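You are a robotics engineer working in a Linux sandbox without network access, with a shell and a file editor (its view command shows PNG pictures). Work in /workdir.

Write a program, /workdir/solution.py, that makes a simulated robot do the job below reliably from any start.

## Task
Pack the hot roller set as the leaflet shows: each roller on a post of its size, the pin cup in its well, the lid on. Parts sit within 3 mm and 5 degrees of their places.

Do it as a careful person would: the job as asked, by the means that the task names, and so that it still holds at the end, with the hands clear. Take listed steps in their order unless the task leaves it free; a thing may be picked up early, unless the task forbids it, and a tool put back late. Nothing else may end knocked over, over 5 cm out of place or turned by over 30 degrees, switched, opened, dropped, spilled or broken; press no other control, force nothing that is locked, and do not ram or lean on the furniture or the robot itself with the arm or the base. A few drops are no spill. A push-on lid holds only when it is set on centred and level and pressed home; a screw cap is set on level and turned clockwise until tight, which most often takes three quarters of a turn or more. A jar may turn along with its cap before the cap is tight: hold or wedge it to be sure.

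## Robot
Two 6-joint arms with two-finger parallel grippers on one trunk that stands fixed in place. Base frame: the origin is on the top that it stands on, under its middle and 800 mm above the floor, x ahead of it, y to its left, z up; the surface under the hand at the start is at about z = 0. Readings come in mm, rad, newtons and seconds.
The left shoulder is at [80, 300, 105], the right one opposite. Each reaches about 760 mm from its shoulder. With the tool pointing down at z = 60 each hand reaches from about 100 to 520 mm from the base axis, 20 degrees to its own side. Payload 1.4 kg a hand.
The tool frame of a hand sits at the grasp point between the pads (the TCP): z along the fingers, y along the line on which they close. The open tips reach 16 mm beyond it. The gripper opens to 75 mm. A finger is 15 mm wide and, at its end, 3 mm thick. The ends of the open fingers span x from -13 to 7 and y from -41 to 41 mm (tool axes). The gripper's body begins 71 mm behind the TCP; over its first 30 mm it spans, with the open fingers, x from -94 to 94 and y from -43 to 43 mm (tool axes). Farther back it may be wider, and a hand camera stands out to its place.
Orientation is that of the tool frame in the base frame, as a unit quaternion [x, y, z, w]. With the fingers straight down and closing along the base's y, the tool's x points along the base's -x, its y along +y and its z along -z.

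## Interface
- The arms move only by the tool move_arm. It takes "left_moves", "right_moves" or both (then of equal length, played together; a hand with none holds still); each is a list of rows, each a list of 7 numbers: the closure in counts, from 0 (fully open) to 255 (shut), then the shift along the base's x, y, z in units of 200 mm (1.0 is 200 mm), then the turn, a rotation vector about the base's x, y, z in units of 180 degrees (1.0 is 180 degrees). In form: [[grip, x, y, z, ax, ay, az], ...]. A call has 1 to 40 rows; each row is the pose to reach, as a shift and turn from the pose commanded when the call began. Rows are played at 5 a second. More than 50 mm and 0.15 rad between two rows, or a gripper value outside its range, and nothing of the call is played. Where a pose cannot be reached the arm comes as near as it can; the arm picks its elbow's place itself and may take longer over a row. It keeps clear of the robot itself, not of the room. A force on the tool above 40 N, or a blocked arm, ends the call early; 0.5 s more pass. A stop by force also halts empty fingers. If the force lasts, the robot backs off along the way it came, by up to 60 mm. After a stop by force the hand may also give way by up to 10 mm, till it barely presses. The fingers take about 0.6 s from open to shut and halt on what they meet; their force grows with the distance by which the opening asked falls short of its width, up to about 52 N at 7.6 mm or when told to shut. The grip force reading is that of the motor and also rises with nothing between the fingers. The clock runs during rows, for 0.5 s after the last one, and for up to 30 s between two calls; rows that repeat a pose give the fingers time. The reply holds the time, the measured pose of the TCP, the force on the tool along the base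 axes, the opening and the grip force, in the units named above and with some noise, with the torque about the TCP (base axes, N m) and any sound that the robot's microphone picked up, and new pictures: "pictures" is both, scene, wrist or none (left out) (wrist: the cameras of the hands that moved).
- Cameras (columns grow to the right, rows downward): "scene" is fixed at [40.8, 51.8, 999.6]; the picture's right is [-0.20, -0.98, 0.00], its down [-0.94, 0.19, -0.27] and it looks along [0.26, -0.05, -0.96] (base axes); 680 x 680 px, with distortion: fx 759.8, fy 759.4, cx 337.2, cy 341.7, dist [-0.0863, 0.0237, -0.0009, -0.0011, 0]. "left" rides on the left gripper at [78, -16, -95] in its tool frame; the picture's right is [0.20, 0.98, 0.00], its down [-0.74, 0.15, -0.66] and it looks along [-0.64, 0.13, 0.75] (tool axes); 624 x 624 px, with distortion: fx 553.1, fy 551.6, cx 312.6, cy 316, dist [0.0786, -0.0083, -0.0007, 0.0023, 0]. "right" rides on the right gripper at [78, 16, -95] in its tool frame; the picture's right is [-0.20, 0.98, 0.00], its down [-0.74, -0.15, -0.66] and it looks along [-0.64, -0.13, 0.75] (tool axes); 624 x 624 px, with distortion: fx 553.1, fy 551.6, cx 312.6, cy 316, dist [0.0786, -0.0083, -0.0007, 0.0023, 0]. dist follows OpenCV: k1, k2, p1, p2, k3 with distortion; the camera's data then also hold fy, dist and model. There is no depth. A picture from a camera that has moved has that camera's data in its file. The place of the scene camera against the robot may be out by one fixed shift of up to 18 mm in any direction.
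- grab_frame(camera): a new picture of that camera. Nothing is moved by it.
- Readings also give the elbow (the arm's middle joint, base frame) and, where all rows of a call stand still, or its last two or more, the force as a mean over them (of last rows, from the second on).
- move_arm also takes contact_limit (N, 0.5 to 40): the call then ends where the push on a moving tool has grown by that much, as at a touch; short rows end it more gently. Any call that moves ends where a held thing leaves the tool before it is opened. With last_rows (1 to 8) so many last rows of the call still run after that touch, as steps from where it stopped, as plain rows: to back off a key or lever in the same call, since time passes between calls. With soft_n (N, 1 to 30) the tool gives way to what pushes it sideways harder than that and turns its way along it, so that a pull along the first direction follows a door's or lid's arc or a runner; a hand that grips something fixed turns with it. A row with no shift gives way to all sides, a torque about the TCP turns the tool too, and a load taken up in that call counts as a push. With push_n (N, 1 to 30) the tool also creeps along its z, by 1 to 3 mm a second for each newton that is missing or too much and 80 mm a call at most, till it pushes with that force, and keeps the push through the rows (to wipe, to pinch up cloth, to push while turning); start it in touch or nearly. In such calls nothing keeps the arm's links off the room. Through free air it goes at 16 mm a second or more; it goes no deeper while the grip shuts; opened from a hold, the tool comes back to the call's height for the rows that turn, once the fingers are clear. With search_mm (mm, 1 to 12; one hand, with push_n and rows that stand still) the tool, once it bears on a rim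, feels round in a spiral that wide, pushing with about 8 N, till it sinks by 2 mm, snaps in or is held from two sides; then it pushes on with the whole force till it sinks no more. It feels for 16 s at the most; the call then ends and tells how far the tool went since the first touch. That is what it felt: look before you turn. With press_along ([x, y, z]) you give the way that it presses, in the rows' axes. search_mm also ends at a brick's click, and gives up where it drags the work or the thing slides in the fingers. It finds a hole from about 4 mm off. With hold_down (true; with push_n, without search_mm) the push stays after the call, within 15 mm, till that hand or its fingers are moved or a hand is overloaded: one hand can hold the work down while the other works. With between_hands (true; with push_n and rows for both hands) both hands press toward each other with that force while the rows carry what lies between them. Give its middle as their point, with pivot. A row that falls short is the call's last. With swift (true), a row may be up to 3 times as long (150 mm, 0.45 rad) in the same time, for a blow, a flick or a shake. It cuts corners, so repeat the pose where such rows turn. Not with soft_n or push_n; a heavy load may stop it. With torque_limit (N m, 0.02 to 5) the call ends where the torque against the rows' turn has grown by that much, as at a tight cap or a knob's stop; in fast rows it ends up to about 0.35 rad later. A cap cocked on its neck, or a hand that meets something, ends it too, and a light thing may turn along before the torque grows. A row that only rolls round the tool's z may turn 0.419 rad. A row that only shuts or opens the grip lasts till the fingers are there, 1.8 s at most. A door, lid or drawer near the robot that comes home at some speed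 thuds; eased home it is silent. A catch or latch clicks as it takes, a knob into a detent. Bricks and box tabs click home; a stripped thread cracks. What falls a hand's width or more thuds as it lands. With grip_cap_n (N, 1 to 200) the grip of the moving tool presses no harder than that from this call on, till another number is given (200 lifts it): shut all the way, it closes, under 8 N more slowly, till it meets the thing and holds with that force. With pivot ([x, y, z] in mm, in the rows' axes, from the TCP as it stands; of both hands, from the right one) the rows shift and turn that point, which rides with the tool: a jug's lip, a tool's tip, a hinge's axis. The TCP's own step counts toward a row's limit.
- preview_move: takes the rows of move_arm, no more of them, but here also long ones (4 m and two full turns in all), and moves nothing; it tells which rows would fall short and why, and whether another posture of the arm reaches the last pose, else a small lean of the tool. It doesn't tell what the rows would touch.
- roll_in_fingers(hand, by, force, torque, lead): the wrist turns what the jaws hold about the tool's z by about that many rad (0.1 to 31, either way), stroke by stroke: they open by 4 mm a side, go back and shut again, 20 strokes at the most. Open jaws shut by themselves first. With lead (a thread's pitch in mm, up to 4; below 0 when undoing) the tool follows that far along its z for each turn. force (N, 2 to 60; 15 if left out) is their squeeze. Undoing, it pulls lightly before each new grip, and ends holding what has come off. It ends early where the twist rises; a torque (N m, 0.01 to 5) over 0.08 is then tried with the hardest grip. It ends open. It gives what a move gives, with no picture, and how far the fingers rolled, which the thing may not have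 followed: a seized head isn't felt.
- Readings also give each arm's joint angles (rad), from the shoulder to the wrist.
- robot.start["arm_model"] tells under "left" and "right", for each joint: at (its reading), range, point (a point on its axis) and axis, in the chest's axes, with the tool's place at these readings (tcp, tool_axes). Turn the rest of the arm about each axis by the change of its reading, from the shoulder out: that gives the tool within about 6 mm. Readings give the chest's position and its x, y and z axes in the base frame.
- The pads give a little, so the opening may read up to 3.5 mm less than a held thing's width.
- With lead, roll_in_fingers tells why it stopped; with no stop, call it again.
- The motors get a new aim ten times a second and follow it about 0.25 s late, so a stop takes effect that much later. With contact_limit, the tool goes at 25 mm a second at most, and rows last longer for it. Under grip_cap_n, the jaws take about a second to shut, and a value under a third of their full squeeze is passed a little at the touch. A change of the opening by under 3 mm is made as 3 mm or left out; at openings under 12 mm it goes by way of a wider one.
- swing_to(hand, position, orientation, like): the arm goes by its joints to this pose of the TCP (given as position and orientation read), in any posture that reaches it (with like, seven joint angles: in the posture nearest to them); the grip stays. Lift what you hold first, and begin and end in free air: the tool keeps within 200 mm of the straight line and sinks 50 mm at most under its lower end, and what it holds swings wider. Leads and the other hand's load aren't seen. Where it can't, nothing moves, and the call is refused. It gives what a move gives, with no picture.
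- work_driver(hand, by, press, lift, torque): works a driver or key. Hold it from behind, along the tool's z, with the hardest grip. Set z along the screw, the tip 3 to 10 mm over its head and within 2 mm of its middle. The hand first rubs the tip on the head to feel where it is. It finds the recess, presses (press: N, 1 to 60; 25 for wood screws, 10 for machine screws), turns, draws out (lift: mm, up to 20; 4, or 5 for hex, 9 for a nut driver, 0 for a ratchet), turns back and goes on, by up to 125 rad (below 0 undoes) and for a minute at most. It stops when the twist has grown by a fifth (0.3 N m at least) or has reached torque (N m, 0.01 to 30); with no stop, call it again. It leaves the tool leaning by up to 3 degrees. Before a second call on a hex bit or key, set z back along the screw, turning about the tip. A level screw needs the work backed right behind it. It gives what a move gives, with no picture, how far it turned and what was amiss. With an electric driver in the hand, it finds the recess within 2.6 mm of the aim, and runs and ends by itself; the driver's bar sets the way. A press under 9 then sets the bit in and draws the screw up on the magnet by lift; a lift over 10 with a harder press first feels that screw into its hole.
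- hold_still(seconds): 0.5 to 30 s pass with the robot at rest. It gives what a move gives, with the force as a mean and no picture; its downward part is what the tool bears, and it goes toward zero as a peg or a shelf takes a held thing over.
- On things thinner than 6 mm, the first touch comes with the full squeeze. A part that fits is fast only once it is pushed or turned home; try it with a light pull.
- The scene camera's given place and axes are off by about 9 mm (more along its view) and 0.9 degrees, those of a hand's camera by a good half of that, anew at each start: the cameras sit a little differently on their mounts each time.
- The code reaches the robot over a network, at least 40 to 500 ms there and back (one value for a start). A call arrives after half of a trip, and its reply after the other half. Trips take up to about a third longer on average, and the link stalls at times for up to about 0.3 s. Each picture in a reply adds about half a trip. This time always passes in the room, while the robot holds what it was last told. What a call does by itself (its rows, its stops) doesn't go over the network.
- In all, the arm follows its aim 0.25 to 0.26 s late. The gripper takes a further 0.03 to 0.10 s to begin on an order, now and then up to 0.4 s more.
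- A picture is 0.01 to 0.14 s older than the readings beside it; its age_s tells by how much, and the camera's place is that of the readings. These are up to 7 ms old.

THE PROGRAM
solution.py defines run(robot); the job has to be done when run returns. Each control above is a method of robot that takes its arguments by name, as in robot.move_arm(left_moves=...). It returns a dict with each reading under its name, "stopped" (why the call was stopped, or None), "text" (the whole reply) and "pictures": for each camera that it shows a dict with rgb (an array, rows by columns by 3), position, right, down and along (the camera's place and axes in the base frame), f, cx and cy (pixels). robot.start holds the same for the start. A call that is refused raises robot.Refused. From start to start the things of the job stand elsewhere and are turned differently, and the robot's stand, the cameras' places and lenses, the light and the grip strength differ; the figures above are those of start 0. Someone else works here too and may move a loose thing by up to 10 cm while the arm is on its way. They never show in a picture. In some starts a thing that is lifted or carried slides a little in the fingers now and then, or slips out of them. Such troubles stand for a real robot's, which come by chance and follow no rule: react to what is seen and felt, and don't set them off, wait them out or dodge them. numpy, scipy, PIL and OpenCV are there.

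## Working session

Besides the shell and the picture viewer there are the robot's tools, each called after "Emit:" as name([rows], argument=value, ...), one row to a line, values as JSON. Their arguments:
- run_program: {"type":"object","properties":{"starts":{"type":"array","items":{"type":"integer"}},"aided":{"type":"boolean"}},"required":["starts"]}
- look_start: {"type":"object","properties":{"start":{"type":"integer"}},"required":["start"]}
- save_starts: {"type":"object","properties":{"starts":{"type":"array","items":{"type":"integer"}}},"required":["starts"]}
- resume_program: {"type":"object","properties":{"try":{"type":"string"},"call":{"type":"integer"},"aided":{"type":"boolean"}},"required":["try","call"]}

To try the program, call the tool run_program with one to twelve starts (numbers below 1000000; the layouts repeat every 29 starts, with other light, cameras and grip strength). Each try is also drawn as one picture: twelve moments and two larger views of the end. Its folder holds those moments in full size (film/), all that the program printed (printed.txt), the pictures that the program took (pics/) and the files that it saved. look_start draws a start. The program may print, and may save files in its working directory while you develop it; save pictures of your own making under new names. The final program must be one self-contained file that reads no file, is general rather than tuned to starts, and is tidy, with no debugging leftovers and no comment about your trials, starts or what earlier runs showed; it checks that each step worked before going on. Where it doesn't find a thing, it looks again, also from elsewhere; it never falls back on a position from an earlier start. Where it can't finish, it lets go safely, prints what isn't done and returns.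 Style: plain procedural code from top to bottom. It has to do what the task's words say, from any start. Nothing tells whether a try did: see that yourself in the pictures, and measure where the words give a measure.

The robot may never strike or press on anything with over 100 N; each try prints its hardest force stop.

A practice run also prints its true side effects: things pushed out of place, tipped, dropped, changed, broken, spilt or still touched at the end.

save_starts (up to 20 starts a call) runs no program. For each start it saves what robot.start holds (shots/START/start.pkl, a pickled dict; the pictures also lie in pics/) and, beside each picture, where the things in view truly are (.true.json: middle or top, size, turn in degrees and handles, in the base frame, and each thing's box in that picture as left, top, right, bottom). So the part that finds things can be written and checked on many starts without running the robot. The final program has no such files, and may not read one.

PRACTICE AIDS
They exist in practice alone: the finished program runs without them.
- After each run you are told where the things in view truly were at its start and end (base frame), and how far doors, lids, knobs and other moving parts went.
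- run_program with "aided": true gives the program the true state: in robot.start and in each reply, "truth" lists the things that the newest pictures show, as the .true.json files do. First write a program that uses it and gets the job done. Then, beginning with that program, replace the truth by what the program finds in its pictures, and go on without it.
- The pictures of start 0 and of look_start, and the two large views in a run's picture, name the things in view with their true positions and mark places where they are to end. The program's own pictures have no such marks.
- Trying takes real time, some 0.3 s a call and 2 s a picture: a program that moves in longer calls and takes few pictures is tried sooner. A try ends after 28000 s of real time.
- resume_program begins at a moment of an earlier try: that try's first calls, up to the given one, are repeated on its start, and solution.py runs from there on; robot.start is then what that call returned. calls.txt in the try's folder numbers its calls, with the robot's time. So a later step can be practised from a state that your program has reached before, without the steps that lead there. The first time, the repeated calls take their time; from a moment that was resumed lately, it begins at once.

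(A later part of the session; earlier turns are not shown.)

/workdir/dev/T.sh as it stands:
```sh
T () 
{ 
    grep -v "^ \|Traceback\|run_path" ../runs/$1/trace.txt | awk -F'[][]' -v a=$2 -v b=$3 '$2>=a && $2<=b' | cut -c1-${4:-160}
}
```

```bash
cd /workdir/dev && . ./T.sh; grep -n "SETBACK" ../runs/029_start115/trace.txt; n=$(grep "SETBACK" ../runs/029_start115/trace.txt | head -1 | awk -F'[][]' '{print $2}'); T 029_start115 $((n-22)) $((n+12)) 200; for s in 115 119 110 92 93 94 95 96 97 98 99; do echo $s $(grep -c "BAD [a-z]" ../runs/029_start$s/trace.txt) $(grep -c DIP ../runs/029_start$s/trace.txt) $(grep -c "== set_down" ../runs/029_start$s/trace.txt) $(grep -c "== take" ../runs/029_start$s/trace.txt) $(tail -1 ../runs/029_start$s/trace.txt | cut -c1-30); done
```

```text
199:[150] SETBACK in look_over_case the case is not where it was
[128] look left ok ce l2 m1 ld mt l3 BAD 
[128] follow medium roller 2 True m2:123/.80/.75/.7 left [ 12.5   0.1  48.6 -14.7   0.2  -0. ]
[129]   glide  [307.2  21.9 154.3] err [-0.5 -0.1 -1.3  0.1 -0.  -0. ] F[ 0.  -0.5 -0.1] w27.7 t306.4
[130] look left ok ce l2 m1 ld mt BAD 
[130] follow medium roller 2 True m2:123/.80/.76/.7 left [ 12.5   0.1  48.5 -14.7   0.2  -0. ]
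[130]   settle err [ 0.4  0.7  0.4 -0.1 -0.   0.2] sag [ 0.1 -0.3 -0.1 -0.1  0.1  0.1] F[ 0.  -0.5 -0.1] w27.7 t306.4
[131]   DIP [ 0.   0.3 40.7 -0.1 -0.1  0.1] F[ 0.8 -2.4  1.5] w27.7 t309.2
[132]   glide PRESS [307.8  21.5  97.1] err [-0.4  0.4  2.1 -0.1  0.1  0.1] F[-0.4 -1.3  4.2] w27.7 t311.8
[133] grip (36.0,) F[-1.2  1.6 -1.2] w35.7 t313.0
[135] look left ok ce l2 m1 l3 ld mt BAD 
[135] follow medium roller 2 True m2:140/.74/.71/.7 case [ -4.  -25.   44.5   0.1  -0.3 -30. ]
[135] == seat medium roller 2 True [None, None]
[135] plan small roller 1 [314.  305.8   4.9] left cost 0.8 gap 9 pitch 10 None
[135] plan small roller 2 [393.7 235.3   4.9] left cost 0.8 gap 9 pitch 10 None
[135] plan small roller 3 [234.5 376.3   4.9] left cost 0.9 gap 9 pitch 10 None
[136] travel left [234.4 376.3  94.9] err [ 1.1 -0.4  3.  -0.2 -0.2 -0.2] F[-0.8 -1.2 -0.2] w39.9 t322.0
[137] look left ok mt s1 BAD 
[137] follow small roller 3 True s3:146/.69/.65/.9 None [234.5 376.3   4.9   0.   -0.1  -0. ]
[139]   settle err [ 0.2 -0.6  0.8 -0.7  2.   0.1] sag [-0.  -0.4 -0.  -0.1  0.1 -0.1] F[-0.2 -0.5 -0.6] w39.9 t324.1
[140]   glide  [234.4 376.3  54.9] err [-0.7  1.   0.6 -0.3 -0.3  0.2] F[-1.  -0.6  1.2] w39.9 t326.1
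[140]   settle err [-0.7  1.   0.6  0.3 -0.3 -0.1] sag [ 0.  -0.2 -0.1 -0.1  0.   0. ] F[-1.  -0.6  1.2] w39.9 t326.1
[141] grip (0, 28) F[1.  0.  0.6] w21.2 t328.2
[142]   glide  [233.9 377.   80.8] err [ 1.   0.3  0.6 -0.2 -0.5  0.1] F[ 0.2 -0.5  0.2] w21.2 t330.0
[142] == take small roller 3 None ['small roller 3', None]
[143] travel left [266.3 131.6 165.7] err [ 0.1 -0.2  0.3  0.1  0.1  0.1] F[-0.1 -0.1 -0.5] w21.2 t334.5
[144] look left ok ce l2 l3 m1 m2 s2 mt BAD 
[144] follow small roller 3 True s3:126/.80/.77/.6 left [  9.3  -0.3  48.9 -10.1   0.7   0. ]
[145]   glide  [267.4 130.9 153.7] err [-0.4  0.6  0.3  0.1  0.1 -0. ] F[-0.2  1.1 -1.9] w21.2 t336.7
[146] look left ok s2 mt BAD m1:137/.26/.22/.6 l2:99/.27/.12/.5 l3:103/.30/.15/.6
[146] follow small roller 3 True s3:126/.74/.72/.6 left [  9.4  -0.4  48.9 -10.1   0.8   0. ]
[148] travel left [166.1 591.4 180. ] err [ 0.4 -0.9 -1.8 -0.2  0.4 -0.2] F[0.1 0.5 0.3] w20.8 t345.9
[149] travel right [280.3   8.7 256.9] err [ 1.3 -1.6 -1.2  0.2 -0.5  0.3] F[3.5 1.1 3. ] w75.0 t352.9
[150] stock right camera missing  True packed 6
[150] SETBACK in look_over_case the case is not where it was
[150] RECOVERED
[151] travel right [ 166.1 -591.2  180. ] err [ 1.   1.   1.4 -0.4 -0.5  0.3] F[ 0.1  0.2 -0.9] w75.0 t360.3
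[153] travel left [266.5  75.4 164.5] err [-0.3  0.9 -1.7  0.1  0.3 -0.2] F[ 0.4 -0.6  0.5] w20.8 t369.4
[154] look left ok ce l3 m1 ld mt l2 m2 m3 BAD 
[154] follow small roller 3 True s3:123/.75/.70/.7 left [  9.4   0.2  49.3 -10.1   0.1   0. ]
[155]   glide  [266.5  75.1 154.2] err [-0.8  0.3  0.1  0.   0.3  0.1] F[0.  0.2 0.6] w20.8 t371.7
[156] look left ok ce l3 m1 ld mt l2 m2 m3 BAD 
[156] follow small roller 3 True s3:123/.79/.74/.7 left [  9.4   0.2  49.3 -10.1   0.1   0. ]
[157]   settle err [ 0.5 -0.3 -0.   0.1  0.3 -1.8] sag [ 0.  -0.3 -0.2 -0.  -0.1 -0.1] F[ 1.9 -1.8  0.8] w20.8 t374.0
[158]   DIP [-0.  -0.4 41.5  0.   0.2 -0.5] F[ 2.  -2.3  0.9] w20.8 t376.6
[159]   glide PRESS [265.8  75.   97. ] err [0.2 0.7 2.4 0.2 0.  0.1] F[ 0.3 -0.8  3.1] w20.8 t379.2
[160] grip (29.0,) F[-0.6  1.1 -1.9] w28.8 t380.4
[162] look left ok ce l3 m1 ld mt m2 l2 m3 BAD 
[162] follow small roller 3 True s3:145/.74/.72/.9 case [-45.9  30.5  44.3   0.   -0.1 -90.1]
[162] == seat small roller 3 True [None, None]
[162] plan small roller 1 [314.7 305.7   4.9] left cost 0.9 gap 9 pitch 10 None
[162] plan small roller 2 [394.3 235.2   4.9] left cost 0.9 gap 9 pitch 10 None
115 5 11 0 12 [257] packed 11 cpu 56 {'case'
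119 2 11 1 13 [281] packed 11 cpu 73 {'case'
110 2 11 0 11 [239] packed 11 cpu 52 {'case'
92 2 11 0 11 [250] packed 11 cpu 52 {'case'
93 4 11 0 11 [238] packed 11 cpu 52 {'case'
94 2 11 0 11 [240] packed 11 cpu 53 {'case'
95 2 11 0 11 [245] packed 11 cpu 58 {'case'
96 4 11 0 11 [251] packed 11 cpu 53 {'case'
97 2 11 0 12 [247] packed 11 cpu 50 {'case'
98 4 11 0 11 [242] packed 11 cpu 52 {'case'
99 5 11 0 11 [230] packed 11 cpu 57 {'case'
```

```bash
cd /workdir/dev && python3 sv.py 029_start115:144 146
```

```text
(no output)
```

View /tmp/a.png

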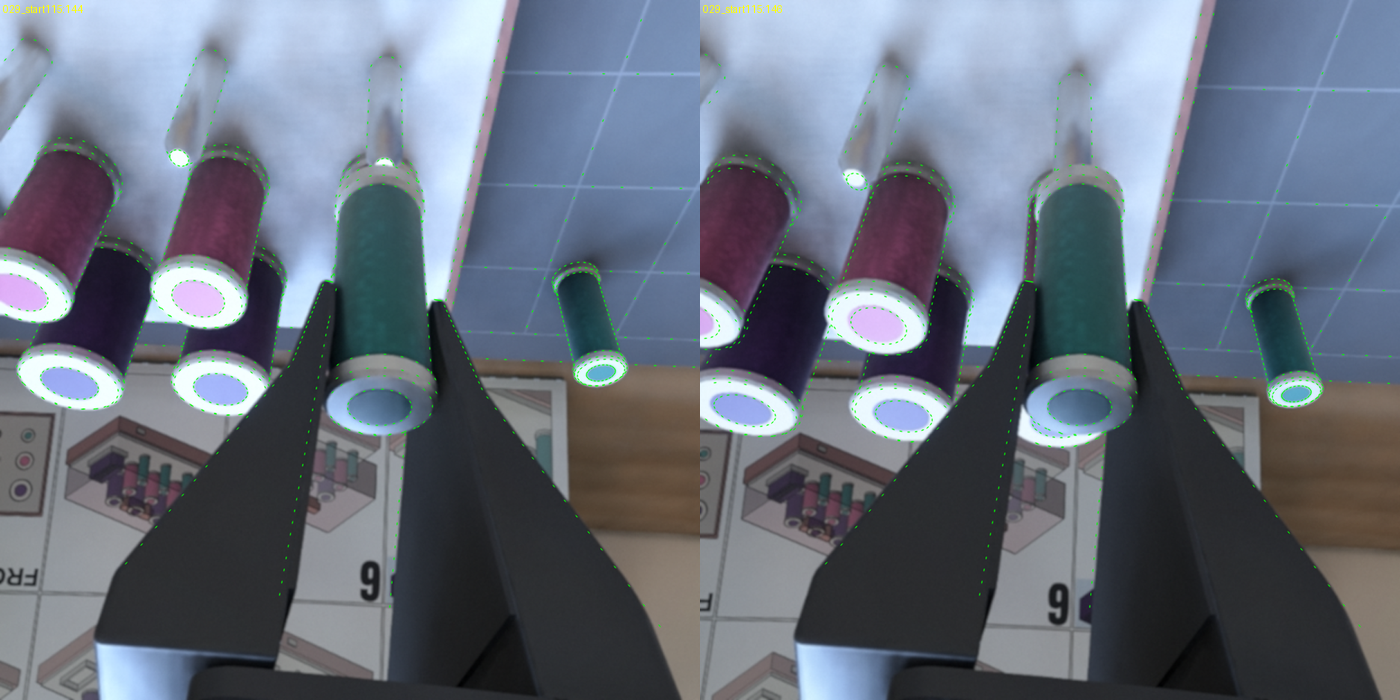

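Emit:
save_starts(starts=[5000,5001,5002,5003,5004,5005,5006,5007,5008,5009,5010,5011,5012,5013,5014,5015,5016,5017,5018,5019])

```text
shots/5000: start.pkl, pics/000_scene.true.json, pics/000_right.true.json, pics/000_left.true.json
shots/5001: start.pkl, pics/000_scene.true.json, pics/000_right.true.json, pics/000_left.true.json
shots/5002: start.pkl, pics/000_scene.true.json, pics/000_right.true.json, pics/000_left.true.json
shots/5003: start.pkl, pics/000_scene.true.json, pics/000_right.true.json, pics/000_left.true.json
shots/5004: start.pkl, pics/000_scene.true.json, pics/000_right.true.json, pics/000_left.true.json
shots/5005: start.pkl, pics/000_scene.true.json, pics/000_right.true.json, pics/000_left.true.json
shots/5006: start.pkl, pics/000_scene.true.json, pics/000_right.true.json, pics/000_left.true.json
shots/5007: start.pkl, pics/000_scene.true.json, pics/000_right.true.json, pics/000_left.true.json
shots/5008: start.pkl, pics/000_scene.true.json, pics/000_right.true.json, pics/000_left.true.json
shots/5009: start.pkl, pics/000_scene.true.json, pics/000_right.true.json, pics/000_left.true.json
shots/5010: start.pkl, pics/000_scene.true.json, pics/000_right.true.json, pics/000_left.true.json
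shots/5011: start.pkl, pics/000_scene.true.json, pics/000_right.true.json, pics/000_left.true.json
shots/5012: start.pkl, pics/000_scene.true.json, pics/000_right.true.json, pics/000_left.true.json
shots/5013: start.pkl, pics/000_scene.true.json, pics/000_right.true.json, pics/000_left.true.json
shots/5014: start.pkl, pics/000_scene.true.json, pics/000_right.true.json, pics/000_left.true.json
shots/5015: start.pkl, pics/000_scene.true.json, pics/000_right.true.json, pics/000_left.true.json
shots/5016: start.pkl, pics/000_scene.true.json, pics/000_right.true.json, pics/000_left.true.json
shots/5017: start.pkl, pics/000_scene.true.json, pics/000_right.true.json, pics/000_left.true.json
shots/5018: start.pkl, pics/000_scene.true.json, pics/000_right.true.json, pics/000_left.true.json
shots/5019: start.pkl, pics/000_scene.true.json, pics/000_right.true.json, pics/000_left.true.json
```

Emit:
save_starts(starts=[5827,5856,5885,5914,5943,5972,6001,6030,6059,6088,6117,6146,6175,6204,6233,6262,6291,6320,6349,6378])

```text
shots/5827: start.pkl, pics/000_scene.true.json, pics/000_right.true.json, pics/000_left.true.json
shots/5856: start.pkl, pics/000_scene.true.json, pics/000_right.true.json, pics/000_left.true.json
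shots/5885: start.pkl, pics/000_scene.true.json, pics/000_right.true.json, pics/000_left.true.json
shots/5914: start.pkl, pics/000_scene.true.json, pics/000_right.true.json, pics/000_left.true.json
shots/5943: start.pkl, pics/000_scene.true.json, pics/000_right.true.json, pics/000_left.true.json
shots/5972: start.pkl, pics/000_scene.true.json, pics/000_right.true.json, pics/000_left.true.json
shots/6001: start.pkl, pics/000_scene.true.json, pics/000_right.true.json, pics/000_left.true.json
shots/6030: start.pkl, pics/000_scene.true.json, pics/000_right.true.json, pics/000_left.true.json
shots/6059: start.pkl, pics/000_scene.true.json, pics/000_right.true.json, pics/000_left.true.json
shots/6088: start.pkl, pics/000_scene.true.json, pics/000_right.true.json, pics/000_left.true.json
shots/6117: start.pkl, pics/000_scene.true.json, pics/000_right.true.json, pics/000_left.true.json
shots/6146: start.pkl, pics/000_scene.true.json, pics/000_right.true.json, pics/000_left.true.json
shots/6175: start.pkl, pics/000_scene.true.json, pics/000_right.true.json, pics/000_left.true.json
shots/6204: start.pkl, pics/000_scene.true.json, pics/000_right.true.json, pics/000_left.true.json
shots/6233: start.pkl, pics/000_scene.true.json, pics/000_right.true.json, pics/000_left.true.json
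shots/6262: start.pkl, pics/000_scene.true.json, pics/000_right.true.json, pics/000_left.true.json
shots/6291: start.pkl, pics/000_scene.true.json, pics/000_right.true.json, pics/000_left.true.json
shots/6320: start.pkl, pics/000_scene.true.json, pics/000_right.true.json, pics/000_left.true.json
shots/6349: start.pkl, pics/000_scene.true.json, pics/000_right.true.json, pics/000_left.true.json
shots/6378: start.pkl, pics/000_scene.true.json, pics/000_right.true.json, pics/000_left.true.json
```

Emit:
save_starts(starts=[5020,5021,5022,5023,5024,5025,5026,5027,5028,5029,5030,5031,5032,5033,5034,5035,5036,5037,5038,5039])

```text
shots/5020: start.pkl, pics/000_scene.true.json, pics/000_right.true.json, pics/000_left.true.json
shots/5021: start.pkl, pics/000_scene.true.json, pics/000_right.true.json, pics/000_left.true.json
shots/5022: start.pkl, pics/000_scene.true.json, pics/000_right.true.json, pics/000_left.true.json
shots/5023: start.pkl, pics/000_scene.true.json, pics/000_right.true.json, pics/000_left.true.json
shots/5024: start.pkl, pics/000_scene.true.json, pics/000_right.true.json, pics/000_left.true.json
shots/5025: start.pkl, pics/000_scene.true.json, pics/000_right.true.json, pics/000_left.true.json
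shots/5026: start.pkl, pics/000_scene.true.json, pics/000_right.true.json, pics/000_left.true.json
shots/5027: start.pkl, pics/000_scene.true.json, pics/000_right.true.json, pics/000_left.true.json
shots/5028: start.pkl, pics/000_scene.true.json, pics/000_right.true.json, pics/000_left.true.json
shots/5029: start.pkl, pics/000_scene.true.json, pics/000_right.true.json, pics/000_left.true.json
shots/5030: start.pkl, pics/000_scene.true.json, pics/000_right.true.json, pics/000_left.true.json
shots/5031: start.pkl, pics/000_scene.true.json, pics/000_right.true.json, pics/000_left.true.json
shots/5032: start.pkl, pics/000_scene.true.json, pics/000_right.true.json, pics/000_left.true.json
shots/5033: start.pkl, pics/000_scene.true.json, pics/000_right.true.json, pics/000_left.true.json
shots/5034: start.pkl, pics/000_scene.true.json, pics/000_right.true.json, pics/000_left.true.json
shots/5035: start.pkl, pics/000_scene.true.json, pics/000_right.true.json, pics/000_left.true.json
shots/5036: start.pkl, pics/000_scene.true.json, pics/000_right.true.json, pics/000_left.true.json
shots/5037: start.pkl, pics/000_scene.true.json, pics/000_right.true.json, pics/000_left.true.json
shots/5038: start.pkl, pics/000_scene.true.json, pics/000_right.true.json, pics/000_left.true.json
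shots/5039: start.pkl, pics/000_scene.true.json, pics/000_right.true.json, pics/000_left.true.json
```

Emit:
save_starts(starts=[5040,5041,5042,5043,5044,5045,5046,5047,5048,5049,5050,5051,5052,5053,5054,5055,5056,5057,5058,5059])

```text
shots/5040: start.pkl, pics/000_scene.true.json, pics/000_right.true.json, pics/000_left.true.json
shots/5041: start.pkl, pics/000_scene.true.json, pics/000_right.true.json, pics/000_left.true.json
shots/5042: start.pkl, pics/000_scene.true.json, pics/000_right.true.json, pics/000_left.true.json
shots/5043: start.pkl, pics/000_scene.true.json, pics/000_right.true.json, pics/000_left.true.json
shots/5044: start.pkl, pics/000_scene.true.json, pics/000_right.true.json, pics/000_left.true.json
shots/5045: start.pkl, pics/000_scene.true.json, pics/000_right.true.json, pics/000_left.true.json
shots/5046: start.pkl, pics/000_scene.true.json, pics/000_right.true.json, pics/000_left.true.json
shots/5047: start.pkl, pics/000_scene.true.json, pics/000_right.true.json, pics/000_left.true.json
shots/5048: start.pkl, pics/000_scene.true.json, pics/000_right.true.json, pics/000_left.true.json
shots/5049: start.pkl, pics/000_scene.true.json, pics/000_right.true.json, pics/000_left.true.json
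shots/5050: start.pkl, pics/000_scene.true.json, pics/000_right.true.json, pics/000_left.true.json
shots/5051: start.pkl, pics/000_scene.true.json, pics/000_right.true.json, pics/000_left.true.json
shots/5052: start.pkl, pics/000_scene.true.json, pics/000_right.true.json, pics/000_left.true.json
shots/5053: start.pkl, pics/000_scene.true.json, pics/000_right.true.json, pics/000_left.true.json
shots/5054: start.pkl, pics/000_scene.true.json, pics/000_right.true.json, pics/000_left.true.json
shots/5055: start.pkl, pics/000_scene.true.json, pics/000_right.true.json, pics/000_left.true.json
shots/5056: start.pkl, pics/000_scene.true.json, pics/000_right.true.json, pics/000_left.true.json
shots/5057: start.pkl, pics/000_scene.true.json, pics/000_right.true.json, pics/000_left.true.json
shots/5058: start.pkl, pics/000_scene.true.json, pics/000_right.true.json, pics/000_left.true.json
shots/5059: start.pkl, pics/000_scene.true.json, pics/000_right.true.json, pics/000_left.true.json
```

Emit:
save_starts(starts=[5060,5061,5062,5063,5064,5065,5066,5067,5068,5069,5070,5071,5072,5073,5074,5075,5076,5077,5078,5079])

```text
shots/5060: start.pkl, pics/000_scene.true.json, pics/000_right.true.json, pics/000_left.true.json
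shots/5061: start.pkl, pics/000_scene.true.json, pics/000_right.true.json, pics/000_left.true.json
shots/5062: start.pkl, pics/000_scene.true.json, pics/000_right.true.json, pics/000_left.true.json
shots/5063: start.pkl, pics/000_scene.true.json, pics/000_right.true.json, pics/000_left.true.json
shots/5064: start.pkl, pics/000_scene.true.json, pics/000_right.true.json, pics/000_left.true.json
shots/5065: start.pkl, pics/000_scene.true.json, pics/000_right.true.json, pics/000_left.true.json
shots/5066: start.pkl, pics/000_scene.true.json, pics/000_right.true.json, pics/000_left.true.json
shots/5067: start.pkl, pics/000_scene.true.json, pics/000_right.true.json, pics/000_left.true.json
shots/5068: start.pkl, pics/000_scene.true.json, pics/000_right.true.json, pics/000_left.true.json
shots/5069: start.pkl, pics/000_scene.true.json, pics/000_right.true.json, pics/000_left.true.json
shots/5070: start.pkl, pics/000_scene.true.json, pics/000_right.true.json, pics/000_left.true.json
shots/5071: start.pkl, pics/000_scene.true.json, pics/000_right.true.json, pics/000_left.true.json
shots/5072: start.pkl, pics/000_scene.true.json, pics/000_right.true.json, pics/000_left.true.json
shots/5073: start.pkl, pics/000_scene.true.json, pics/000_right.true.json, pics/000_left.true.json
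shots/5074: start.pkl, pics/000_scene.true.json, pics/000_right.true.json, pics/000_left.true.json
shots/5075: start.pkl, pics/000_scene.true.json, pics/000_right.true.json, pics/000_left.true.json
shots/5076: start.pkl, pics/000_scene.true.json, pics/000_right.true.json, pics/000_left.true.json
shots/5077: start.pkl, pics/000_scene.true.json, pics/000_right.true.json, pics/000_left.true.json
shots/5078: start.pkl, pics/000_scene.true.json, pics/000_right.true.json, pics/000_left.true.json
shots/5079: start.pkl, pics/000_scene.true.json, pics/000_right.true.json, pics/000_left.true.json
```

```bash
cd /workdir && cat > dev/expo.py <<'E'
import glob,numpy as np,os
from PIL import Image
rows={}
for f in glob.glob('/workdir/shots/*/pics/000_*.png')+glob.glob('/workdir/runs/*/pics/000_*.png'):
    if not f.endswith(('left.png','right.png','scene.png')): continue
    d=f.split('/')[3]; n=int(d.split('start')[-1]); c=f.split('_')[-1][:-4]
    if (n,c) in rows: continue
    a=np.array(Image.open(f).convert('RGB'))
    rows[n,c]=((a.min(2)>245).mean(),np.median(a),np.percentile(a,15))
print(len(rows)//3)
for k,v in sorted(rows.items(),key=lambda kv:-kv[1][0])[:8]: print(k,np.round(v,2))
print()
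for k,v in sorted(rows.items(),key=lambda kv:kv[1][1])[:5]: print(k,np.round(v,2))
print()
for k,v in sorted([kv for kv in rows.items() if kv[0][1]!='scene'],key=lambda kv:-kv[1][2])[:8]: print(k,np.round(v,2))
E
python3 dev/expo.py
```

```text
201
(27, 'right') [  0.78 255.   233.  ]
(5054, 'scene') [  0.46 253.   172.  ]
(24, 'scene') [1.30e-01 1.87e+02 9.90e+01]
(73, 'scene') [8.00e-02 1.55e+02 9.40e+01]
(91, 'right') [8.00e-02 1.32e+02 7.70e+01]
(42, 'scene') [8.00e-02 1.38e+02 7.10e+01]
(5009, 'scene') [7.00e-02 1.48e+02 8.90e+01]
(79, 'scene') [7.00e-02 1.34e+02 7.30e+01]

(5070, 'left') [ 0. 73. 39.]
(21, 'left') [ 0. 75. 40.]
(5027, 'right') [ 0. 76. 36.]
(19, 'left') [ 0. 78. 45.]
(5051, 'left') [ 0. 78. 37.]

(27, 'right') [  0.78 255.   233.  ]
(6088, 'right') [6.00e-02 1.36e+02 7.80e+01]
(91, 'right') [8.00e-02 1.32e+02 7.70e+01]
(76, 'left') [  0. 135.  77.]
(5039, 'left') [2.00e-02 1.34e+02 7.40e+01]
(5016, 'left') [2.00e-02 1.23e+02 7.40e+01]
(14, 'left') [  0. 136.  73.]
(5010, 'left') [2.0e-02 1.4e+02 7.3e+01]
```

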